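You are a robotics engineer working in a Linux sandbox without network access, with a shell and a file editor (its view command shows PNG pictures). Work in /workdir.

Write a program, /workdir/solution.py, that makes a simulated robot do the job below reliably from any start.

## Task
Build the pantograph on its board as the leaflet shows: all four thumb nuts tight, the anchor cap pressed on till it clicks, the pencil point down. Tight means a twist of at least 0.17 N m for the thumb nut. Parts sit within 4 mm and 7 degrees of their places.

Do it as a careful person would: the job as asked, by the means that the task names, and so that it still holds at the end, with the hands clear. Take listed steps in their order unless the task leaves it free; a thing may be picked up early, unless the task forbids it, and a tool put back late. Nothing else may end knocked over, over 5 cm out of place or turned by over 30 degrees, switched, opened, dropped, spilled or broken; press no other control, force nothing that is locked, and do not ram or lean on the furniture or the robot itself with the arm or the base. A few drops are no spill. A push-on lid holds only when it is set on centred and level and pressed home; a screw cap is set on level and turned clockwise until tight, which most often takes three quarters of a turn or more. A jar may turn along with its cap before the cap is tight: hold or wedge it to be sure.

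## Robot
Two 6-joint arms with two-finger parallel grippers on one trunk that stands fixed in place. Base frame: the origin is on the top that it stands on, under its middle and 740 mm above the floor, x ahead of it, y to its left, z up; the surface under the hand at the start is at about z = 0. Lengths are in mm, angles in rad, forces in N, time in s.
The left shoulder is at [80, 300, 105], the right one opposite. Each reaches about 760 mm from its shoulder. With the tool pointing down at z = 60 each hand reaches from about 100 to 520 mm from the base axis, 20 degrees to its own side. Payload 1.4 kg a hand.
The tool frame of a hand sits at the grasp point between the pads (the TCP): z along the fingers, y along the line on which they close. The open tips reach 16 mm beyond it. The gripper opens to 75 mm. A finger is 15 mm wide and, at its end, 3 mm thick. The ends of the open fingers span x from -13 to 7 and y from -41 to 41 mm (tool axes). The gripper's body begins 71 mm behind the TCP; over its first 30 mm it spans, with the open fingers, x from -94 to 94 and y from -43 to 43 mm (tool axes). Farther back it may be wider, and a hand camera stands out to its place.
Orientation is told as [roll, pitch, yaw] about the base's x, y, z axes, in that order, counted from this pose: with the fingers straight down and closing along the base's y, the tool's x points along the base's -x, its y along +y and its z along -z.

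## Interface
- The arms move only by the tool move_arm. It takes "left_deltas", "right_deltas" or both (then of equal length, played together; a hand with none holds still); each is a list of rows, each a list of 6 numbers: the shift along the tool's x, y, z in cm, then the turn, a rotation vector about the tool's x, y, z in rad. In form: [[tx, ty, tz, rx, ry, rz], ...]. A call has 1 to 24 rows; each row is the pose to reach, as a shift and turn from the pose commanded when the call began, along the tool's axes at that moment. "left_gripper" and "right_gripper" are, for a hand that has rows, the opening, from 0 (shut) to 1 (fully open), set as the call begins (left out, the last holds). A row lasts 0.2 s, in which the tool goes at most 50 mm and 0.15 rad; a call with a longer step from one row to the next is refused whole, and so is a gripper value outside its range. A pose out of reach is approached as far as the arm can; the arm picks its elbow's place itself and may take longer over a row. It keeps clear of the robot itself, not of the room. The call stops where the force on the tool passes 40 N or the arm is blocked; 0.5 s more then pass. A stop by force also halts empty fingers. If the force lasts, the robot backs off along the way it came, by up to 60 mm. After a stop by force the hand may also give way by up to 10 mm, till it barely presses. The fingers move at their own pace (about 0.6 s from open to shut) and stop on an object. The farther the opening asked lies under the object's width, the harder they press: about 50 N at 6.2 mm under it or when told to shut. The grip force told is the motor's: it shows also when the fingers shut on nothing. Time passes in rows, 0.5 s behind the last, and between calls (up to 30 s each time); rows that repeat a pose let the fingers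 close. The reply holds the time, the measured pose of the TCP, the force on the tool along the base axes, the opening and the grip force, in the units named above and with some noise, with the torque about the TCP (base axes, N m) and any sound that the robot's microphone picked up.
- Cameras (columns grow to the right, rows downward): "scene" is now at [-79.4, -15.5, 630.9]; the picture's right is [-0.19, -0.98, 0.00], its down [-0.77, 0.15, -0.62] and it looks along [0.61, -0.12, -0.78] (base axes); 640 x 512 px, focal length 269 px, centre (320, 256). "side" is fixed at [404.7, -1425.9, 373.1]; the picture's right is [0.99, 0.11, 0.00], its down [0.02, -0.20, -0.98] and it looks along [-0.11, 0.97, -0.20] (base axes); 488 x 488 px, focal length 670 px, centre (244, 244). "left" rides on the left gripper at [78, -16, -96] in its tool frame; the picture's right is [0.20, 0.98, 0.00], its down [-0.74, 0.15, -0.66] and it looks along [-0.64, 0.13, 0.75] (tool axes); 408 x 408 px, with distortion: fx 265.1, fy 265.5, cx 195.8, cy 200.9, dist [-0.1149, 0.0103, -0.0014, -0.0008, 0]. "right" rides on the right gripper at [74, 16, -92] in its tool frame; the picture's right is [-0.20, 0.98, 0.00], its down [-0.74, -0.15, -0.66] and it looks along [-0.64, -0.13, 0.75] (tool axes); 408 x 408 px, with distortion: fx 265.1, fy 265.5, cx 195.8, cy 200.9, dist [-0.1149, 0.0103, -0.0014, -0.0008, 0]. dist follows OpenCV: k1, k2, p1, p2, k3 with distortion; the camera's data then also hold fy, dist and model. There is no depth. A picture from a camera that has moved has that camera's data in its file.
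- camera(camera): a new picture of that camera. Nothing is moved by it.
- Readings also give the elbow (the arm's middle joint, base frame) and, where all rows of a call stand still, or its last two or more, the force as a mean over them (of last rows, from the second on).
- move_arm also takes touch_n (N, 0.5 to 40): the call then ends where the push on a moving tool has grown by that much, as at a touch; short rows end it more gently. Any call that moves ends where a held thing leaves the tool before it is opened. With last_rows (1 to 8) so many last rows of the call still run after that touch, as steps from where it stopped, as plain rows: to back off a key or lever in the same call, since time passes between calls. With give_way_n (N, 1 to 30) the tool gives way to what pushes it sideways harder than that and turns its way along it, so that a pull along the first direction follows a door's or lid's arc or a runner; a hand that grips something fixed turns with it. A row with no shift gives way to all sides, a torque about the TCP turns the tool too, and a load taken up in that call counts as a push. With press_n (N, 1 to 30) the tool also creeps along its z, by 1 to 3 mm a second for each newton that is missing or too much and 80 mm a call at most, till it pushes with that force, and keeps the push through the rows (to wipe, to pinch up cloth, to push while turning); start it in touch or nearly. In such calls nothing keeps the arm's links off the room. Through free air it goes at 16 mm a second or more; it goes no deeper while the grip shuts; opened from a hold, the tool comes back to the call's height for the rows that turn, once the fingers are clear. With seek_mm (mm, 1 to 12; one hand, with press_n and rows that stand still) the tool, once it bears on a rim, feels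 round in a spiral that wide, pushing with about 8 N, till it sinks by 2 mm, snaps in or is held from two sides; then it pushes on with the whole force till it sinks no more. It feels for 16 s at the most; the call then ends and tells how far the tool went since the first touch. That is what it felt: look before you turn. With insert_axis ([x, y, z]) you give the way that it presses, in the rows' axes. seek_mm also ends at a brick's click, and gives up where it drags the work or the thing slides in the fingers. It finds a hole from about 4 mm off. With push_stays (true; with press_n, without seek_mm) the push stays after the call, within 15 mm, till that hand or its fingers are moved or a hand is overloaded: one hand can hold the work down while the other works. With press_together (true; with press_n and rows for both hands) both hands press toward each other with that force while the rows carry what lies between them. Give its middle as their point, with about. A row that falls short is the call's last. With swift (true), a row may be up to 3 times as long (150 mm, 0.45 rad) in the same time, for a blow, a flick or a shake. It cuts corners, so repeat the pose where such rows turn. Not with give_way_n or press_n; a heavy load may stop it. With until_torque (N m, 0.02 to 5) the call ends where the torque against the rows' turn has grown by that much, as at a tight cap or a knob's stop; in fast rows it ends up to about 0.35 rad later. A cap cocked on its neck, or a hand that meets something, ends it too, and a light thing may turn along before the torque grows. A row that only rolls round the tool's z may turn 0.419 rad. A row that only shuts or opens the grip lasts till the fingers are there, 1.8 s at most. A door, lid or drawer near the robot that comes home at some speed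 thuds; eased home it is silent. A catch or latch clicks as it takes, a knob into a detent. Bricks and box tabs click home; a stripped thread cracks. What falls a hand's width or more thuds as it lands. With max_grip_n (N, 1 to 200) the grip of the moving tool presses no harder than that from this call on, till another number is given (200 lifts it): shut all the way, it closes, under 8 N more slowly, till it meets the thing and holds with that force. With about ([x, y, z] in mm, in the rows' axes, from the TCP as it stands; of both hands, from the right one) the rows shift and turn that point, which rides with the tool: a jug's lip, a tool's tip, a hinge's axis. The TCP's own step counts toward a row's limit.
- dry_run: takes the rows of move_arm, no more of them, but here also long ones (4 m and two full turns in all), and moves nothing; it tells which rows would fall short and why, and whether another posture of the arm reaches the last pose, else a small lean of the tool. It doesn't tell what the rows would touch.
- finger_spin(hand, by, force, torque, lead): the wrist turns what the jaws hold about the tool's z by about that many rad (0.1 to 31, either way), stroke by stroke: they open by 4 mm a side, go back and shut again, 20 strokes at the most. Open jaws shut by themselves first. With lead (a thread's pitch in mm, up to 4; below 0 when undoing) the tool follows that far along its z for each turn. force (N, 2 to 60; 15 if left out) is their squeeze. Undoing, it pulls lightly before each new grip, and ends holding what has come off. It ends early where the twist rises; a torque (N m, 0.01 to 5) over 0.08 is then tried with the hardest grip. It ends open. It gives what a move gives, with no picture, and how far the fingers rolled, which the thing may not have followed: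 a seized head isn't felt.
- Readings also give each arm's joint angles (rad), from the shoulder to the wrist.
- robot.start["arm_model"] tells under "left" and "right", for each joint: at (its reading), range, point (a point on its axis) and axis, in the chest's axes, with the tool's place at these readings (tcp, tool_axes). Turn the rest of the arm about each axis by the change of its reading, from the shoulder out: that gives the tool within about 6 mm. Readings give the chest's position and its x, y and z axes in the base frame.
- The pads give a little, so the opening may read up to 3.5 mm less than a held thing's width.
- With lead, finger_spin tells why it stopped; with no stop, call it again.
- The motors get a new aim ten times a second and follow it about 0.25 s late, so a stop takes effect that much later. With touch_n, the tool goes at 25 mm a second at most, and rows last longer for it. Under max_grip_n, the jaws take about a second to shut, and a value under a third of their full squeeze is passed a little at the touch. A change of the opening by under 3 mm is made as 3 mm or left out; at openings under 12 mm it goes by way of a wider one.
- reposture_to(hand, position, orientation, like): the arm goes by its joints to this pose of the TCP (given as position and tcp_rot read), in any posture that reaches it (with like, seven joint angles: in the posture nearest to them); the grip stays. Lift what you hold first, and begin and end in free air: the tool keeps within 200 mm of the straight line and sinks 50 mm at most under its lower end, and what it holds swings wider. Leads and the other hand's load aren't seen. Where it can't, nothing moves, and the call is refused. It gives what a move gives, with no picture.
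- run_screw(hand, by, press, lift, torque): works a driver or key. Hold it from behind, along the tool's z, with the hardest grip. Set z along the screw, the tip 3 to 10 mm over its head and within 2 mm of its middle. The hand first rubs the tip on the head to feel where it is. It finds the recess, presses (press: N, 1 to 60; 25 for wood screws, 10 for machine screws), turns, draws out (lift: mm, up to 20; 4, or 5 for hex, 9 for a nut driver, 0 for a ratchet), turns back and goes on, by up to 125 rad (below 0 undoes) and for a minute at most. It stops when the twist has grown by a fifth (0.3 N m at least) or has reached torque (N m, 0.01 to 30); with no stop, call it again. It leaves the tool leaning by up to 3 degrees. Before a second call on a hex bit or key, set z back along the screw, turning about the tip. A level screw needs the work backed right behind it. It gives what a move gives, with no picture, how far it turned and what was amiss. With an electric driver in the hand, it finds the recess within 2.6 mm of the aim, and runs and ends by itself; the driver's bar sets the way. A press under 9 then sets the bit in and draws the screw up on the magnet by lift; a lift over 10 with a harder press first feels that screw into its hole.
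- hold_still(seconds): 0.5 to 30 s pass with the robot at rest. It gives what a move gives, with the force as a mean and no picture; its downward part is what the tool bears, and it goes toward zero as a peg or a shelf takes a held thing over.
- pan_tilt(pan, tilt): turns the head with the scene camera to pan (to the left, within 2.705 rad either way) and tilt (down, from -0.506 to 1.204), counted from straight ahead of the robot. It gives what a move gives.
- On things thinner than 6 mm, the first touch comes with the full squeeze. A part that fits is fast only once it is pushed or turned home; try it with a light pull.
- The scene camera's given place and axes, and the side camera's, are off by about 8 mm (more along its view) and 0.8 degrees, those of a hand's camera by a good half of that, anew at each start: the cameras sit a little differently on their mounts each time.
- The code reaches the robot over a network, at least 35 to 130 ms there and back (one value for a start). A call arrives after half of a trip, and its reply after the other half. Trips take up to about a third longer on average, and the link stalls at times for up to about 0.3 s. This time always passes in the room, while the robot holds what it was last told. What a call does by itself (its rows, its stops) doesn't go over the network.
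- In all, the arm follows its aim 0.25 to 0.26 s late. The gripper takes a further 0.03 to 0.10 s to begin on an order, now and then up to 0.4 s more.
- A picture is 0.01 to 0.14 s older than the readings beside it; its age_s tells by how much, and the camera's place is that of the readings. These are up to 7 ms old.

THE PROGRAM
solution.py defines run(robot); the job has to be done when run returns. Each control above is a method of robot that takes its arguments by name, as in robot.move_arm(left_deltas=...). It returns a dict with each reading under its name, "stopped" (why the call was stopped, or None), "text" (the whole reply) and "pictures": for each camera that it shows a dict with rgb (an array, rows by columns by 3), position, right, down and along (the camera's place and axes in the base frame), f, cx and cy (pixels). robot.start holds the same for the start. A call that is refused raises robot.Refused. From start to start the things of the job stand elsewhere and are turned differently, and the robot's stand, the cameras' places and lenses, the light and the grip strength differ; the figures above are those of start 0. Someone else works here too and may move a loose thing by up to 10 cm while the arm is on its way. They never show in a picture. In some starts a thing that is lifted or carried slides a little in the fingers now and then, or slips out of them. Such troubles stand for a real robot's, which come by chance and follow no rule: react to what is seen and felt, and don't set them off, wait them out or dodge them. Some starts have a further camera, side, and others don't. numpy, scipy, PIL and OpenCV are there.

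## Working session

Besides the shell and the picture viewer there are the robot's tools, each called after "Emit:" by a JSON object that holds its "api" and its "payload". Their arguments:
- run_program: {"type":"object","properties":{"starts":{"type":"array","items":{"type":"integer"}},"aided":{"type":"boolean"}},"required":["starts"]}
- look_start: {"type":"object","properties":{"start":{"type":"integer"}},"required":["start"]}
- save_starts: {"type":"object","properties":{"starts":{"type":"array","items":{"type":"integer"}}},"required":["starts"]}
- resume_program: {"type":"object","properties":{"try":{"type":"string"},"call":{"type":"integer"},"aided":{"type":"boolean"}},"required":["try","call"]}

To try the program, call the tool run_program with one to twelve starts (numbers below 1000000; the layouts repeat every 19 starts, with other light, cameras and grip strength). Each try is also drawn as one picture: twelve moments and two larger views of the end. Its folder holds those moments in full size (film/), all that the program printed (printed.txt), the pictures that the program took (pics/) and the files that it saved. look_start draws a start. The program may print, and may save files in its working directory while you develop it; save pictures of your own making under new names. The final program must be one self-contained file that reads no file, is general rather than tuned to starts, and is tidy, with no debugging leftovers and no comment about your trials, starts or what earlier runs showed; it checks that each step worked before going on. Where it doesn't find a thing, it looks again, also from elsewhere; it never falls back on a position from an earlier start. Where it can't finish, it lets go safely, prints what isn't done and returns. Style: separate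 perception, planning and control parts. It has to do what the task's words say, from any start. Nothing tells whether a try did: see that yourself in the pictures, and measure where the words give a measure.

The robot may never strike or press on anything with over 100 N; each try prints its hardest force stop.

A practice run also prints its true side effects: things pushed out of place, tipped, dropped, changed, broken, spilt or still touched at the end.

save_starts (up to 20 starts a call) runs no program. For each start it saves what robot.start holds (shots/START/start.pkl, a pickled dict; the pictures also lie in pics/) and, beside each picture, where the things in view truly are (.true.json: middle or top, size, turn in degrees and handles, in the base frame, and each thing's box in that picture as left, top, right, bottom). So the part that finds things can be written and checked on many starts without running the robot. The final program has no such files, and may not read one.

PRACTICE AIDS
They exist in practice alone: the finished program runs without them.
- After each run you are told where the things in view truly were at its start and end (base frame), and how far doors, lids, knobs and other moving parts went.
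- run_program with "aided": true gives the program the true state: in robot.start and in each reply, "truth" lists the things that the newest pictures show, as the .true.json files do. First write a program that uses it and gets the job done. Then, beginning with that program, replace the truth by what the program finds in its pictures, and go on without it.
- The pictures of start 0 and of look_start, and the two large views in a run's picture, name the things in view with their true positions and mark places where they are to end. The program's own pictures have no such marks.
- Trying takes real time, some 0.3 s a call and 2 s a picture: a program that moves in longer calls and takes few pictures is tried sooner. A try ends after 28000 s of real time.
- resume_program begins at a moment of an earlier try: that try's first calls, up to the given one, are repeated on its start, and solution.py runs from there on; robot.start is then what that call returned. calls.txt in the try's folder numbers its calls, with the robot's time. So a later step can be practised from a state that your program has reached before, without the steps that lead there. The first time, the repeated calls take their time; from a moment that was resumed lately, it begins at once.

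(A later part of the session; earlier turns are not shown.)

```bash
cd /workdir && cat src/i_skills.py
```

```text
# ======================================================================================================
# Control: getting about, and finding a part with the hands' cameras
# ======================================================================================================

PARKED = np.array([1.65, 0.25, -0.1, -0.15, 0, 0])
OVER_ALL = 130.0
SEARCH_PLACES = [np.array([x, y, 10.0]) for y in (0, -170, 170, -340, 340, -510, 510) for x in (200, 370)]


def travel(hand, goal, width=None, lowest=0.0):
    """Takes the hand to a pose in free air."""
    up, across, down = route(hand, goal, hand.width if width is None else width, lowest)
    hand.parked = False
    if np.abs(up[-1] - hand.joints).max() > 0.02:
        hand.follow(hand.pace(up, STEADY * 1.5))
    legs = [hand.pace(across, FAST)]
    if np.abs(down[-1] - down[0]).max() > 0.02:
        legs.append(hand.pace(down, STEADY * 1.5, down[0]))
    hand.follow(np.vstack(legs), width)


def park(hand):
    """Raises the hand and swings it out to its own side."""
    if not hand.parked:
        travel(hand, forward(hand.name, PARKED * [SIDE[hand.name], 1, 1, 1, 1, 1])[0], lowest=OVER_ALL)
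        hand.parked = True


def go(hand, goal, width=None):
    """Travels, with the other hand out of the way."""
    park(hand.other)
    travel(hand, goal, width)


def overview(bench):
    """Surveys the table with both arms out of the picture, and from other sides if anything is missing."""
    for hand in bench.hands:
        park(hand)
    bench.astray = False
    for pan in (0.0, -0.4, 0.4):
        bench.survey(pan)
        if all(body.known for body in bench.boards + bench.parts):
            return
    if not all(board.known for board in bench.boards):
        raise Setback('the boards are not found')


def view_twice(bench, place, distance, hands=None):
    """Takes a hand to two viewpoints of a place, and yields it at each."""
    hand, poses = viewpoints(bench, place, distance, hands or bench.hands)
    for pose in poses:
        go(hand, pose, OPEN_WIDTH)
        yield hand


def inspect(bench, part, place, leads=2):
    """Looks at a place from two sides and finds out how the part lies there; False if it is not there. If it is sighted
    farther off, or only from the second side, that lead is followed."""
    bench.forget(part)
    guesses = None
    for second, hand in enumerate(view_twice(bench, place, 95 if part.kind.is_bar else 70)):
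        bench.look(hand)
        if guesses is None:
            sighting = bench.sight(part, place)
            if sighting is None:
                continue
            if second or apart(place_of(sighting), place) > (45 if leads else 70):
                return leads > 0 and inspect(bench, part, place_of(sighting), leads - 1)
            guesses = bench.guesses(part, sighting)
        guesses = bench.weed(guesses, 12)
        log_guesses(bench, guesses)  # DEV
    for side in (0, 1):
        if guesses and guesses[0].score > 0.55 and not guesses[0].ends[side::2].all():
            end = carry(bench.pose(guesses[0].near) @ guesses[0].pose, end_patches(part)[4 + side, 0])
            for hand in view_twice(bench, end, 95):
                bench.look(hand)
                guesses = bench.weed(guesses, 12)
                log_guesses(bench, guesses)  # DEV
                if not guesses or guesses[0].ends[side::2].all():
                    break
    if not guesses or guesses[0].score < 0.55:
        bench.forget(part)
        return False
    bench.adopt(guesses[0])
    say('ADOPTED', part.name, truth_of(bench, part))  # DEV
    bench.find_parts(part)
    return True


def locate(bench, part):
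    """Makes sure of how the part lies. Where it is not, looks for it from the head, and then all over the table."""
    last = bench.middle(part) if part.known else bench.home(part)
    if part.known and inspect(bench, part, last):
        return
    overview(bench)
    places = sorted(SEARCH_PLACES, key=lambda place: min(apart(place, last) + 50, apart(place, bench.home(part))))
    for place in ([bench.middle(part)] if part.known else []) + places:
        try:
            if inspect(bench, part, place):
                return
        except Setback:
            bench.forget(part)
    raise Setback(f'the {part.name} is not found')


# ======================================================================================================
# Control: taking parts and setting them down
# ======================================================================================================

LOOSE = np.array([1.0, 1.0, 1.2, 0.02, 0.02, 0.03])
ROUGH = np.array([2.5, 2.5, 3.0, 0.04, 0.04, 0.06])


def close_on(hand, kind):
    hand.shut()
    say('gripped', hand.width, hand.squeeze)  # DEV
    if not holds(hand, kind):
        hand.set_width(kind.width + PLAY_TO_GRIP)
        raise Setback('the grip has missed')


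def holds(hand, kind):
    return max(kind.width - 4.5, 1.5) < hand.width < kind.width + 2


def reach_for(bench, hand, part, grip, width, wary):
    """Brings the open jaws round a part. Unless wary, the hand goes on even if its camera cannot make the part out."""
    go(hand, bench.pose(part) @ grip @ shift(0, 0, -50), width)
    bench.look(hand)
    expected, aside = bench.middle(part), leeway(bench, part, bench.pose(part) @ grip, width)
    fit = bench.measure(part, sliding(bench.pose(part), 4, 0.05))
    for back, speed, tolerance in ((22, STEADY, ROUGH), (0, SLOW, LOOSE)):
        say('drift %.1f' % apart(bench.middle(part), expected))  # DEV
        if apart(bench.middle(part), expected) > 8 or (wary and not fit.good and not bench.shows(part)):
            raise Setback(f'the {part.name} is no longer where it was')
        hand.glide(aside @ bench.pose(part) @ grip @ shift(0, 0, -back), speed)
        fit = bench.look(hand, part, sliding(bench.pose(part), 2, 0.03))
        hand.trim((aside if back else np.eye(4)) @ bench.pose(part) @ grip @ shift(0, 0, -back), Z * 10, tolerance)
    bench.look(hand, part)
    say('before grip', truth_of(bench, part), 'aside', place_of(aside), 'left', place_of(inverse(hand.tool) @ bench.pose(part) @ grip))  # DEV
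    if place_of(inverse(hand.tool) @ bench.pose(part) @ grip)[2] > 4.5:
        raise Setback(f'the fingers do not get down round the {part.name}')


def take(bench, part, transfer, wary):
    """Grips a part and lifts it."""
    hand = transfer.hand
    bench.world.restate(part, inverse(bench.pose(part)) @ transfer.source)
    reach_for(bench, hand, part, transfer.grip, part.kind.width + PLAY_TO_GRIP, wary)
    close_on(hand, part.kind)
    hand.clicked = hand.other.clicked = False
    bench.gripped(hand, part, transfer.grip)
    hand.glide(shift(0, 0, lift_for(part)) @ hand.tool, SLOW)
    check_grip(bench, hand)


def check_grip(bench, hand):
    """Measures how the part sits in the jaws, where it may have slid down or swung."""
    part = hand.held
    if not holds(hand, part.kind):
        raise Setback(f'the {part.name} has slipped out')
    axes, slide = adjoint(inverse(part.pose) @ shift(0, 0, 10)), np.r_[hand.tool[2, :3] * [4, 0, 4], 0, 0, 0]
    bench.world.doubt(part, axes @ spread(0.4, 0.1, 0.4, 0.003, 0.01, 0.003) @ axes.T)
    bench.world.doubt(part, spread(0, 0, 0, 0, 0, 0.05 * part.kind.is_pivot))
    before = part.pose  # DEV
    bench.look(hand, part, axes @ (spread(0.8, 0.2, 0.8, 0.01, 0.12, 0.01) + np.outer(slide, slide)) @ axes.T)
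    say('grip check', twist_of(inverse(before) @ part.pose) * [1, 1, 1, 1e3, 1e3, 1e3], truth_of(bench, part))  # DEV


def let_go(bench, hand):
    part = hand.held
    hand.relax()
    hand.set_width(part.kind.width + PLAY_TO_GRIP)
    bench.world.hand_over(part, None)
    hand.held = None
    hand.back_off()


def set_down(bench, hand, target):
    """Lays the held part on the table."""
    part = hand.held
    travel(hand, shift(0, 0, 25) @ target @ inverse(part.pose))
    check_grip(bench, hand)
    goal = shift(0, 0, 4) @ target @ inverse(part.pose)
    hand.glide(goal)
    hand.trim(goal, Z * 10, ROUGH)
    hand.sink(carry(bench.pose(part), part.kind.skin)[:, 2].min() + 1, place_of(part.pose))
    say('set down', truth_of(bench, part))  # DEV
    let_go(bench, hand)


def lift_clear(bench, part, hand, width, tool, move):
    """Pinches a part anyhow, and takes it to a free place if it stays in the jaws."""
    pose = bench.pose(part)
    reach_for(bench, hand, part, inverse(pose) @ tool, width, False)
    hand.shut()
    say('pinched', hand.width, hand.squeeze)  # DEV
    goal = move @ hand.tool
    hand.glide(shift(0, 0, 25) @ hand.tool)
    if hand.width > 3:
        bench.forget(part)
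        travel(hand, shift(0, 0, 25) @ goal, lowest=60)
        hand.glide(shift(0, 0, 5) @ goal)
        hand.trim(shift(0, 0, 5) @ goal, Z * 10, ROUGH)
        hand.sink(hand.tool[2, 3] - goal[2, 3], Z * 10)
        bench.lay(part, move @ pose, sliding(pose, 5, 0.3))
    hand.relax(width + 6, rows=3)
    hand.back_off()


def push_clear(bench, part, tried, noise):
    """Shoves a part to a freer place, and notes that among the places tried."""
    hand, width, start, way = plan_push(bench, part, tried, noise)
    tried.append(bench.middle(part) + way)
    pose, near = bench.pose(part), bench.board_near(bench.middle(part))
    legs = np.linspace(0, 1, int(np.linalg.norm(way) / 35) + 2)
    tools = [start @ shift(0, 0, -26)] + [shift(*step) @ start for step in np.outer(legs, way)]
    goals = [inverse(bench.pose(near)) @ tool for tool in tools]
    go(hand, start @ shift(0, 0, -50), width)
    bench.forget(part)
    for goal in goals:
        bench.look(hand)
        hand.glide(bench.pose(near) @ goal)
        hand.trim(bench.pose(near) @ goal, Z * 10, ROUGH * 0.7, tries=3)
    hand.glide(shift(*(Z * 35 - 8 * unit(way))) @ hand.tool, STEADY)
    bench.lay(part, shift(*way) @ pose, sliding(pose, 10, 0.3))


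# ======================================================================================================
# Control: fitting parts in
# ======================================================================================================

HOVER = 9.5
# Where a part does not go in, it is tried a little to each side; a pivot is turned as well, and rocked in its pocket's mouth.
TRIALS = (0, 0, 0), (0, 0, 0), (0.8, 0, 22), (-0.8, 0, -22), (0, 0.8, 0), (0, -0.8, 0)
ROCKINGS = 0, 10 * DEG, -24 * DEG


def facing(part, pose, target):
    """The target, turned about its axis to the one of the part's equal poses that is nearest to this pose."""
    relative = inverse(target) @ pose
    yaw = np.arctan2(relative[1, 0] - relative[0, 1], relative[0, 0] + relative[1, 1])
    return target @ turn(Z * (yaw - wrap(yaw, 2 * np.pi / part.kind.turns) if part.kind.turns else yaw))


def offset_from(bench, part, seat):
    """The twist from the seat to the part."""
    return twist_of(inverse(facing(part, bench.pose(part), seat.pose(bench))) @ bench.pose(part))


def tool_for(bench, part, seat, height):
    """The tool's pose with which the held part is at a height over its seat."""
    return shift(0, 0, height) @ facing(part, bench.pose(part), seat.pose(bench)) @ inverse(part.pose)


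def offset_seen(bench, hand, seat):
    """The held part's offset after a look. Only a bar is long enough to be measured well so near to its seat."""
    bench.look(hand, hand.held if hand.held.kind.is_bar else None)
    say('offset', offset_from(bench, hand.held, seat) * [1, 1, 1, 1e3, 1e3, 1e3], truth_of(bench, hand.held))  # DEV
    return offset_from(bench, hand.held, seat)


def caught(bench, part):
    """Whether the part is a nut that has come down on a stud, or the cap after its click. If it were lifted, it would
    take the work along."""
    if part.name == 'anchor cap':
        return any(hand.clicked for hand in bench.hands)
    tips = [carry(bench.pose(pivot), Z * PIVOT_HEIGHT) for pivot in bench.seated if pivot.kind.is_pivot]
    place = place_of(bench.pose(part))
    return part.name == 'thumb nut' and any(apart(place, tip) < 3.5 and place[2] < tip[2] for tip in tips)


def sits_in(bench, part, seat):
    offset = offset_from(bench, part, seat)
    return np.linalg.norm(offset[:2]) < 3 and offset[2] < seat.rest + 2.5 and np.linalg.norm(offset[3:]) < 0.25


def line_up(bench, hand, seat):
    """Jogs the held part till a sink of a few millimetres will take it into its seat's mouth; gives that gap."""
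    part = hand.held
    for attempt in range(12):
        height = offset_seen(bench, hand, seat)[2]
        if height < seat.entry + 0.5 and not caught(bench, part):
            hand.glide(shift(0, 0, seat.entry + HOVER - height) @ hand.tool)
        for jog in range(3):
            if caught(bench, part):
                return 0.0
            goal, point = tool_for(bench, part, seat, seat.entry), place_of(part.pose)
            gap = offset_from(bench, part, seat)[2] - seat.entry
            error, rates = hand.error_at(goal, point, hand.sunk(gap, point))
            error[2] = np.clip(gap, HOVER - 5, HOVER + 2.5) - gap
            say('line up', error * [1, 1, 1, 1e3, 1e3, 1e3])  # DEV
            if not hand.correct(error, rates, seat.tolerance * (1 + 0.05 * attempt)):
                if not jog:
                    return gap
                break
            if np.all(np.abs(error) < 3 * seat.tolerance):
                break
    raise Setback(f'the {part.name} could not be lined up')


def lower_in(bench, hand, seat, gap):
    """Lowers the lined-up part as far as it goes without force; tells whether that is as far as it should."""
    part, point = hand.held, place_of(hand.held.pose)
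    if seat.entry > 12:
        hand.sink(gap + 5, point)
        offset_seen(bench, hand, seat)
        for height in np.linspace(seat.entry - 5, 2, int(seat.entry / 12) + 1)[1:]:
            hand.glide(tool_for(bench, part, seat, height), 12)
            if offset_seen(bench, hand, seat)[2] > height + 5:
                return False
    for push, rocking in [(1.5, None), (3.5, None)] + [(3.5, angle) for angle in ROCKINGS if part.kind.is_pivot]:
        hand.sink(offset_from(bench, part, seat)[2] - max(seat.rest - 2, 0), point, push)
        if rocking is not None:
            hand.rock(point, rocking)
        say('sunk', push, rocking)  # DEV
        offset = offset_seen(bench, hand, seat)
        if offset[2] > seat.rest + 1 and np.linalg.norm(offset[:2]) > 1.8:
            hand.trim(tool_for(bench, part, seat, offset[2]), point, 2 * seat.tolerance, tries=3)
        elif offset[2] < seat.rest + 2.5:
            break
    return sits_in(bench, part, seat) or caught(bench, part)


def insert(bench, hand, seat, target):
    """Brings the held part into its seat, still held."""
    part = hand.held
    height = max(seat.entry + 22, 42 * part.kind.is_pivot)
    if caught(bench, part):
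        return
    travel(hand, shift(0, 0, height) @ target @ inverse(part.pose))
    try:
        for x, y, yaw in TRIALS:
            seat.trial = shift(x, y) @ turn(Z * yaw * DEG * part.kind.is_pivot)
            check_grip(bench, hand)
            hand.glide(tool_for(bench, part, seat, seat.entry + HOVER))
            if lower_in(bench, hand, seat, line_up(bench, hand, seat)):
                return
            tell('NOT IN', part.name)  # DEV
            bench.unsettle(bench.board, 1, 0.005)
            hand.glide(shift(0, 0, height - offset_from(bench, part, seat)[2]) @ hand.tool)
    finally:
        seat.trial = np.eye(4)
    raise Setback(f'the {part.name} does not go in')


def build_in(bench, part, seat):
    """From now on the part counts as one with the board. A nut is still up on its thread."""
    pose = shift(0, 0, seat.rest * (part.name == 'thumb nut')) @ facing(part, bench.pose(part), seat.pose(bench))
    bench.world.put(part, bench.board, inverse(bench.pose(bench.board)) @ pose, seat.play)
    bench.seated.append(part)
    seat.part, seat.confirmed = part, True


def leave_seated(bench, hand, seat):
    """Lets go of the part, and looks whether it sits where it belongs."""
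    part = hand.held
    let_go(bench, hand)
    build_in(bench, part, seat)
    seat.confirmed = False
    bench.unsettle(bench.board, 1, 0.005)
    seat.confirmed = bench.look(hand, part).good
    say('SEATED', part.name, offset_from(bench, part, seat) * [1, 1, 1, 1e3, 1e3, 1e3], truth_of(bench, part))  # DEV


def confirm(bench, seat):
    """Looks at a seat from other sides; a part that is not seen in it counts as loose again."""
    part = seat.part
    if not any(bench.look(hand, part).good for hand in view_twice(bench, bench.middle(part), 70)):
        bench.seated.remove(part)
        seat.part = None
        raise Setback(f'the {part.name} is not in its place')
    seat.confirmed = True


# ======================================================================================================
# Control: screwing the nuts down
# ======================================================================================================

# In N m. The first two count beyond the joints' friction; the proofs, one for each try, are readings with it.
SNUG_TORQUE, TIGHT_TORQUE = 0.1, 0.22
PROOF_TORQUES = (0.34, 0.33, 0.31)
REGRIP = np.array([0.6, 0.6, 1.0, 0.015, 0.015, 0.1])
TURNING_WIDTH = 2 * NUT_RADIUS + 18


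def twist(hand, centre, angle, step, torque):
    """Turns what the hand grips clockwise round an upright axis; True if that has ended at the torque."""
    path = hand.screw(centre, angle, step)
    if len(path) < 2:
        raise Setback('the hand cannot turn the nut')
    aims = hand.leading(path + np.eye(6)[1] * 0.006)
    before = hand.tool  # DEV
    stopped = hand.send(aims + aims[-1:], until_torque=torque)
    say('twist %.0f of %.0f' % (-twist_of(hand.tool @ inverse(before))[5] / DEG % 360, angle / DEG), step, stopped, 'T', hand.reply[hand.name + '_torque'], 'F', hand.reply[hand.name + '_contact_force'], hand.width)  # DEV
    return stopped


def withstands(hand, centre, torque):
    """Leans on a tightened nut degree by degree; True once it holds the torque, False if the fingers slip first."""
    path, readings = hand.screw(centre, 20 * DEG, 1 * DEG), []
    for aim in hand.leading(path)[2:-1] if len(path) > 4 else []:
        hand.send([aim] * 3)
        readings.append(hand.reply[hand.name + '_torque'][2])
        say('proof', hand.reply[hand.name + '_torque'], 'lag %.0f turned %.1f' % ((hand.aim - hand.joints)[5] * 1e3, (path[0] - hand.joints)[5] / DEG))  # DEV
        if readings[-1] > torque or readings[-1] < max(readings) - 0.09:
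            break
    return max(readings, default=0) > torque


def swing_back(hand, centre, start):
    """Takes the open hand back round the nut to the start of a stroke, raised so that it keeps off the bars."""
    angle, raised = twist_of(start @ inverse(hand.tool) @ turn(-Z * 1.5))[5] + 1.5, shift(0, 0, 7) @ start
    arc = [hand.nearest(about(centre, turn(Z * (turned - angle))) @ raised) for turned in np.r_[0, eased(angle, 0.3)]]
    hand.follow(np.vstack([hand.pace(arc[:1], STEADY)[:-1], arc[1:-1], hand.pace([arc[-1], hand.nearest(start)], SLOW, arc[-2])]))


def tighten(bench, seat):
    """Screws a nut down stroke by stroke. Once it is snug, a slow stroke brings it to the torque."""
    nut, stops = seat.part, 0
    hand, start, angle = plan_stroke(bench, nut, shift(*place_of(bench.pose(nut))))
    grip = shift(*-place_of(bench.pose(nut))) @ start

    def stance(back=0):
        return shift(*place_of(bench.pose(nut))) @ grip @ shift(0, 0, -back)

    say('STROKE', hand.name, angle / DEG, hand.model.joints_to_read(start))  # DEV
    go(hand, stance(22), TURNING_WIDTH)
    bench.look(hand, nut)
    hand.trim(stance(22), Z * 10, ROUGH)
    hand.glide(stance())
    for _ in range(int(9 * 2 * np.pi / angle) + 4):
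        seen = bench.look(hand, nut).good
        hand.trim(stance(), Z * 10, REGRIP)
        close_on(hand, nut.kind)
        stopped = twist(hand, bench.middle(nut), angle, *((0.035, TIGHT_TORQUE) if stops else (0.14, SNUG_TORQUE)))
        tight = stops and stopped and withstands(hand, bench.middle(nut), min(PROOF_TORQUES[:stops]))
        stops = stops + 1 if stopped else 0
        hand.relax(TURNING_WIDTH, rows=2)
        bench.world.doubt(nut, spread(0.4, 0.4, 0.7, 0.005, 0.005, 0))
        bench.unsettle(bench.board, 0.7, 0.005)
        seen |= bench.look(hand, nut).good
        say('nut', offset_from(bench, nut, seat) * [1, 1, 1, 1e3, 1e3, 1e3], truth_of(bench, nut))  # DEV
        if tight or not seen:
            hand.back_off()
            if not tight:
                confirm(bench, seat)
            break
        swing_back(hand, bench.middle(nut), stance())
    if not tight or offset_from(bench, nut, seat)[2] > 3:
        raise Setback('a thumb nut is not tight')
```

```bash
cd /workdir && cat src/j_job.py
```

```text
# ======================================================================================================
# The job: the leaflet's steps in their order
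# ======================================================================================================

LOWER_LEVEL, UPPER_LEVEL = SEAT, SEAT + BAR_THICKNESS
STUD_TOP = POCKET_FLOOR + PIVOT_HEIGHT
ATTEMPTS = 7
MISHAPS = (Setback, ArithmeticError, LookupError, ValueError)


class Seat:
    """Where a part belongs on the board, and the part once it is there. mouth is the height at which it begins to go
    in, and rest how far over its place it may stop while it is held. tolerance tells how well it has to be
    lined up and play how loosely it sits. guide is another seat with a point of its part, which this one follows."""

    def __init__(self, name, label, place, mouth, tolerance, play, rest=0.0, guide=None):
        self.name, self.label, self.place, self.entry = name, label, place, mouth - place[2, 3]
        self.tolerance, self.play, self.rest, self.guide = np.array(tolerance), spread(*play), rest, guide
        self.part, self.transfer, self.pushes, self.trial = None, None, [], np.eye(4)
        self.confirmed = self.done = False

    def pose(self, bench):
        pose = bench.pose(bench.board) @ self.place
        if self.guide:
            seat, point = self.guide
            pose[:2, 3] = carry(bench.pose(seat.part), point)[:2]
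        return pose @ self.trial


def leaflet_steps():
    def bar(name, first, second, level):
        (x, y), (dx, dy) = np.add(SITES[first], SITES[second]) / 2, np.subtract(SITES[second], SITES[first])
        return Seat(name, f'the {name} from the {first} to the {second} place', shift(x, y, level) @ turn(Z * np.arctan2(dy, dx)),
                    STUD_TOP, (0.4, 0.4, 1.5, 0.012, 0.012, 0.005), (0.6, 0.6, 0.3, 0.01, 0.005, 0.006))

    pivots = {site: Seat('tracer pivot' if site == 'tracer' else 'black pivot', f'the pivot in the {site} pocket',
                         shift(*SITES[site], POCKET_FLOOR), BOARD_TOP,
                         (0.35, 0.35, 1.5, 0.02, 0.02, 0.015), (0.4, 0.4, 0.2, 0.012, 0.012, 0.03), 2) for site in JOINT_SITES}
    bars = [bar('plain long bar', 'anchor', 'top', LOWER_LEVEL), bar('short bar', 'tracer', 'right', LOWER_LEVEL),
            bar('socket bar', 'top', 'pencil', UPPER_LEVEL), bar('short bar', 'left', 'tracer', UPPER_LEVEL)]
    exact = (0.35, 0.35, 1.5, 0.015, 0.015, 0.2)
    nuts = [Seat('thumb nut', f'the thumb nut on the {site} pivot', shift(*SITES[site], UPPER_LEVEL + BAR_THICKNESS), STUD_TOP,
                 exact, (0.6, 0.6, 1, 0.02, 0.02, 0), 6, (pivots[site], Z * PIVOT_HEIGHT)) for site in JOINT_SITES]
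    cap = Seat('anchor cap', 'the anchor cap', shift(*SITES['anchor'], UPPER_LEVEL), ANCHOR_TOP, exact,
               (0.4, 0.4, 0.5, 0.02, 0.02, 0), 4)
    pencil = Seat('pencil', 'the pencil in its socket', shift(*SITES['pencil'], BOARD_TOP), UPPER_LEVEL + SOCKET_TOP,
                  (0.6, 0.6, 1.5, 0.015, 0.015, 0.2), (2, 2, 1.5, 0.05, 0.05, 0), 2, (bars[2], X * BAR_PITCH))
    return [*pivots.values(), *bars, *nuts, cap, pencil]


def prepare(bench, attempt):
    """Finds the things, and lets each hand learn its arm's errors over the board nearest to it."""
    for hand in bench.hands:
        if not hand.parked:
            hand.glide(shift(0, 0, max(150 - hand.tool[2, 3], 0)) @ hand.tool, STEADY)
    overview(bench)
    for hand in bench.hands:
        board = bench.board_near(arm_base(hand.name) + 250 * X)
        for _ in view_twice(bench, place_of(board.pose) + Z * PINE_TOP, 115 + 10 * attempt, [hand]):
            bench.look(hand)
        bench.find_parts()


def fetch(bench, seat, attempt):
    """Takes a part for the seat. It is pushed clear first where it cannot be taken as it lies, and set down on the way
    where it has to change hands or be turned over. One that is found in the seat stays there."""
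    parts = sorted((part for part in bench.loose() if part.name == seat.name), key=functools.partial(hardship, bench))
    part = parts[attempt // 2 % len(parts)]
    for round_ in range(9):
        locate(bench, part)
        if sits_in(bench, part, seat) and (part.name != 'anchor cap' or caught(bench, part)):
            return build_in(bench, part, seat)
        transfer = plan_transfer(bench, part, seat, min(attempt, 4))
        if transfer is None:
            pinch = plan_pinch(bench, part, 1 + attempt) if round_ % 3 < 2 else None
            if pinch:
                lift_clear(bench, part, *pinch)
            else:
                push_clear(bench, part, seat.pushes, 1 + attempt)
            continue
        seat.transfer = transfer
        take(bench, part, transfer, attempt < 4)
        if transfer.final:
            return
        set_down(bench, transfer.hand, transfer.target)
        checkpoint(bench)  # DEV
    raise Setback(f'the {part.name} could not be brought to its place')


def fit_in(bench, seat, attempt):
    """Puts a part in its seat. A nut is given its first turn and the cap is pressed home before they are let go."""
    if seat.transfer and seat.transfer.hand.held and not seat.transfer.final:
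        set_down(bench, seat.transfer.hand, seat.transfer.target)
    if not any(hand.held for hand in bench.hands):
        fetch(bench, seat, attempt)
    if seat.part:
        return
    hand, part = seat.transfer.hand, seat.transfer.hand.held
    insert(bench, hand, seat, seat.transfer.target)
    if seat.name == 'thumb nut':
        with contextlib.suppress(Setback):
            twist(hand, bench.middle(part), sweep_of(bench, hand), 0.14, SNUG_TORQUE)
    if seat.name == 'anchor cap' and not hand.press(place_of(part.pose), np.arange(6, 47, 5)):
        raise Setback('the anchor cap has not clicked')
    leave_seated(bench, hand, seat)
    checkpoint(bench)  # DEV


def carry_out(bench, seat, attempt):
    if seat.part is None:
        fit_in(bench, seat, attempt)
    if not seat.confirmed:
        confirm(bench, seat)
    if seat.name == 'thumb nut':
        tighten(bench, seat)
    seat.done = True
    tell('DONE', seat.label[4:], attempt)  # DEV


def free_hand(bench, hand, anyhow):
    """Gets a hand clear after a setback. What it holds is set down if it will stay as it is set, or anyhow."""
    part = hand.held
    if part and not holds(hand, part.kind):
        hand.held = None
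        bench.forget(part)
    if hand.held and caught(bench, part):
        if anyhow:
            let_go(bench, hand)
    elif hand.held:
        hand.glide(shift(0, 0, 30) @ hand.tool)
        stop = plan_stop(bench, hand, anyhow)
        if stop is not None:
            set_down(bench, hand, stop)
    elif not hand.parked:
        hand.relax(hand.width + PLAY_TO_GRIP if hand.squeeze > 5 else None, rows=2)
        hand.back_off()


def persist(bench, step):
    """Tries a step again and again, with the hands freed in between; the step is told how many attempts have failed."""
    for attempt in range(ATTEMPTS):
        try:
            if bench.astray:
                overview(bench)
            return step(attempt)
        except MISHAPS as mishap:
            log_mishap(mishap)  # DEV
            if attempt == ATTEMPTS - 1:
                raise
            for hand in bench.hands:
                with contextlib.suppress(*MISHAPS):
                    free_hand(bench, hand, False)


def work(bench, steps):
    for seat in steps:
        if not seat.done:
            persist(bench, functools.partial(carry_out, bench, seat))
            checkpoint(bench)  # DEV


def withdraw(bench):
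    """Lets go of whatever is held, and takes both hands away from the work."""
    for hand in bench.hands:
        for _ in range(3):
            with contextlib.suppress(*MISHAPS):
                if hand.held or hand.squeeze > 5:
                    free_hand(bench, hand, True)
                if not hand.held:
                    park(hand)


def review(bench, steps):
    """Takes a last look from the head; a step whose part is missing from its place is not done after all."""
    with contextlib.suppress(*MISHAPS):
        bench.survey()
        for seat in steps:
            say('review', seat.label, seat.done and likeness(bench.view, Colours(bench.view).unexplained(seat.part), seat.part, bench.view.pose_of(seat.part)))  # DEV
            seat.done = seat.done and (seat.part.kind.is_pivot or bench.shows(seat.part, 0.0))


def run(robot):
    robot = Counting(robot)  # DEV
    bench, steps = Bench(robot), leaflet_steps()
    bench.steps = steps  # DEV
    try:
        persist(bench, functools.partial(prepare, bench))
        checkpoint(bench)  # DEV
        work(bench, steps)
    except MISHAPS as mishap:
        print(f'Stopped: {mishap}.')
    withdraw(bench)
    review(bench, steps)
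    checkpoint(bench)  # DEV
    for seat in steps:
        if not seat.done:
            print(f'Not done: {seat.label}.')
```

```bash
cd /workdir && ls runs | awk -F_ '{print $1}' | uniq -c | tail -12; ls runs | grep -E '^04[5-8]' | tr '\n' ' '; cat dev/hooks.py | head -120; cat dev/u4.py
```

```text
      4 035
      2 036
      6 037
      1 038
     12 039
      1 040
     12 041
     12 045
     12 046
      1 047
     12 048
      6 049
045_start110 045_start217 045_start234 045_start246 045_start256 045_start79 045_start81 045_start83 045_start88 045_start90 045_start96 045_start97 046_start58 046_start61 046_start65 046_start70 046_start72 046_start73 046_start75 046_start78 046_start79 046_start85 046_start88 046_start90 047_start79 048_start210 048_start211 048_start212 048_start214 048_start216 048_start218 048_start221 048_start223 048_start225 048_start226 048_start227 048_start236 

# ---------------------------------------------------------------- development hooks
import pickle, sys, time, os
np.set_printoptions(precision=2, suppress=True, linewidth=200)
DEV = dict(t=0.0, n=0, fits=[], calls=0, moves=[], draw=True, t0=time.process_time())
def say(*a):
    with open('log.txt', 'a') as f: print('%6.1f c%d' % (DEV['t'], DEV['calls']), *a, file=f)
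def tell(*a):
    say(*a); print('%.0f' % DEV['t'], *a, flush=True)
class Counting:
    def __init__(s, robot): s.r = robot; s.start = robot.start; s.Refused = robot.Refused
    def __getattr__(s, name):
        f = getattr(s.r, name)
        def call(**k):
            o = f(**k); DEV['calls'] += 1
            if 't' in o: DEV['t'] = o['t']
            if 'truth' in o: DEV['truth'] = o['truth']
            DEV['last'] = o
            return o
        return call
def log_move(hand, before, chunk):
    DEV['moves'].append((DEV['t'], hand.name, before[0], before[1], np.array(chunk), hand.joints.copy(), np.r_[hand.reply[hand.name + '_contact_force'], hand.reply[hand.name + '_torque']]))
    if hand.reply['stopped']: say('STOPPED', hand.reply['stopped'])
def log_fit(view, body, pose, cov, fit):
    DEV['fits'].append((body, pose, cov, fit))
def overlay(view, items, scale=2):
    im = (255 * (((view.image - 10) / 255).clip(0, 1)) ** .8).astype(np.uint8)[..., ::-1]
    im = cv2.resize(im, None, fx=scale, fy=scale, interpolation=cv2.INTER_CUBIC)
    for body, pose in items:
        o = Outline(view, body, pose)
        if len(o.points) < 1: continue
        seen, found, off, n = o.measure(pose, 2); px = o.trace(pose)[0]
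        for p, s, f, d in zip(px, seen, found, off):
            if s: cv2.circle(im, tuple((((p + .5) * scale - .5) * 8).round().astype(int).tolist()), 6, (0, 255, 0) if f and abs(d) < .9 else (0, 0, 255), -1, shift=3)
    return im[::-1, ::-1].copy() if im.shape[0] == im.shape[1] else im
def log_look(bench, hand):
    DEV['n'] += 1
    txt = []; view = bench.view
    W = bench.world; ix = W.bodies.index
    DEV.setdefault('looks', []).append(dict(call=DEV['calls'], info=view.info, cam=ix(view.camera), hand=hand and hand.name, tool=hand and hand.tool, held=hand and hand.held and ix(hand.held),
        bodies=[(b.name, W.pose(b) if b.known else None, ix(b.parent) if isinstance(b.parent, Body) else None) for b in W.bodies],
        fits=[(ix(b), p, c, f.pose, f.support, f.expected) for b, p, c, f in DEV['fits']], truth=DEV.get('truth')))
    for body, pose, cov, fit in DEV['fits']:
        if fit.expected > 8:
            d = twist_of(inverse(pose) @ fit.pose)
            txt.append('%s%s %.0f q%.2f d%.1f/%.0f' % ('' if fit.good else '!', body.name.replace('pantograph ', '').replace(' ', '_'), fit.expected, fit.quality, np.linalg.norm(d[:3]), 1000 * np.linalg.norm(d[3:])))
    shown = list(dict.fromkeys([f[0] for f in DEV['fits'] if f[0].known] + ([] if hand else [p for p in bench.parts if p.known])))
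    DEV['fits'] = []
    say('  look %d %s:' % (DEV['calls'], hand.name[0] if hand else 's'), '; '.join(txt))
    if DEV['draw']:
        cv2.imwrite('o%04d.jpg' % DEV['calls'], overlay(view, [(b, view.pose_of(b)) for b in shown]), [cv2.IMWRITE_JPEG_QUALITY, 85])
def log_guesses(bench, guesses):
    say('  guesses', len(guesses), guesses and guesses[0].part.kind.is_bar and guesses[0].ends, ' | '.join('%.2f %s%.0f z%.0f %s' % (g.score, 'S' if g.steady else 'u', tilt_of(g.pose) / DEG, carry(g.pose, g.part.kind.skin)[:, 2].min(), g.dev) for g in guesses[:4]).replace('np.float64', ''))
TRUE_NAME = {'black pivot': 'pivot', 'pencil': 'thick pencil'}
def truth_of(bench, part, truth=None):
    """the nearest true thing of this kind, and its offset from the estimate (relative to the nearest board seen)"""
    tr = truth or DEV.get('truth', []); c = [t for t in tr if t['name'] == TRUE_NAME.get(part.name, part.name)]
    if not c or not part.known: return None
    sk = carry(bench.pose(part), part.kind.skin); mid = (sk.min(0) + sk.max(0)) / 2
    bs = [(b, t) for b in bench.boards for t in tr if t['name'] == b.name]
    if bs:
        b, t = min(bs, key=lambda bt: apart(place_of(bt[0].pose), mid))
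        mid = carry(shift(*t['centre'][:2], 0) @ turn(Z * t['yaw'] * DEG) @ inverse(b.pose), mid)
    t = min(c, key=lambda t: apart(t['centre'], mid))
    return 'true-est %s low %.1f/%.1f tilt %s/%.0f' % ((np.array(t['centre'][:2]) - mid[:2]).round(1), t['foot_top_z'][0], sk[:, 2].min(), t['tilt'], tilt_of(bench.pose(part)) / DEG)
def true_offsets(name, site):
    tr = DEV.get('truth', []); b = [t for t in tr if t['name'] == 'pantograph board']
    if not b: return None
    B = shift(*b[0]['centre'][:2], 0) @ turn(Z * b[0]['yaw'] * DEG); p = carry(B, [*SITES[site], 0])
    c = [t for t in tr if t['name'] == TRUE_NAME.get(name, name)]
    if not c: return None
    t = min(c, key=lambda t: np.linalg.norm(np.array(t['centre'][:2]) - p[:2]))
    return 'true off %s z %s tilt %s yaw %s board %s %s' % ((np.array(t['centre'][:2]) - p[:2]).round(1), t['foot_top_z'], t['tilt'], t['yaw'] - b[0]['yaw'], b[0]['centre'][:2], b[0]['yaw'])
class _P(pickle.Pickler):
    def persistent_id(s, o):
        if isinstance(o, Counting): return ('robot',)
        if isinstance(o, type) and globals().get(o.__name__) is o and o.__module__ == __name__: return ('class', o.__name__)
class _U(pickle.Unpickler):
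    def persistent_load(s, p): return s.robot if p[0] == 'robot' else globals()[p[1]]
def checkpoint(state):
    with open('state%d.pkl' % DEV['calls'], 'wb') as f: _P(f).dump((state, DEV['calls'], DEV['t']))
    pickle.dump(DEV['moves'], open('moves.pkl', 'wb')); pickle.dump(DEV.get('looks'), open('looks.pkl', 'wb'))
    say('CHECKPOINT', DEV['calls'], 'cpu %.0f' % (time.process_time() - DEV['t0']))
def restore(robot, path):
    u = _U(open(path, 'rb')); u.robot = robot; state, DEV['calls'], DEV['t'] = u.load()
    bench = state if isinstance(state, Bench) else state.bench
    for s in getattr(bench, 'steps', []):
        if not hasattr(s, 'pushes'): s.pushes = []
        if not hasattr(s, 'confirmed'): s.confirmed = s.part is not None
    for p in bench.parts: p.solids = KINDS[p.name].solids
    bench.board.solids, bench.rack.solids, bench.tray.solids = board_solids(), rack_solids(), tray_solids()
    for h in bench.hands:
        h.palm.solids = palm_solids()
        for f, s in zip(h.fingers, (1, -1)): f.solids = finger_solids(s)
    return state
def probe(bench, hand, nut):
    if not os.path.exists('/workdir/tmp/probe'): return
    path = hand.arc(hand.tool, bench.middle(nut), -4 * DEG, 0.035); aims = hand.leading(path); q = hand.joints[5]; hand.send(aims + aims[-1:] * 2)
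    tell('PROBE Tz', hand.reply[hand.name + '_torque'][2], 'lag %.0f turned %.1f' % ((hand.aim - hand.joints)[5] * 1e3, (hand.joints[5] - q) / DEG))

import traceback
def log_mishap(m):
    if not isinstance(m, Setback): tell(traceback.format_exc()[-700:])
    tell('SETBACK', str(m)[:110])
from lib import *
import io
def say(*a): print('   ',*[x for x in a[2:11]])
for run,c in(('048_start210',1161),('048_start210',1194),('048_start210',1222)):
    B=load_state(f'/workdir/runs/{run}/state{c}.pkl'); cap=[p for p in B.parts if p.name=='anchor cap'][0]; seat=B.steps[12]
    print(run,c,B.middle(cap),B.pose(cap)[:3,2])
    T=Terrain(B.world,[cap]); print('free',[s for s in STOPS if T.gap(shift(*s,19)@cap.kind.lying(np.eye(4))[None],cap.kind.skin,18)[0]>=18])
    for k in range(5):
        t0=time.time(); tr=plan_transfer(B,cap,seat,0); print('      ->',place_of(tr.target).round(),tr.target[:3,2].round(2),'%.1fs'%(time.time()-t0))
    L=looks(run); n=[k for k in sorted(L) if k>c][2]; P=[p for nm,p,_ in L[n]['bodies'] if nm=='anchor cap'][0]; print('   located',carry(P,cap.kind.middle),P[:3,2])
```

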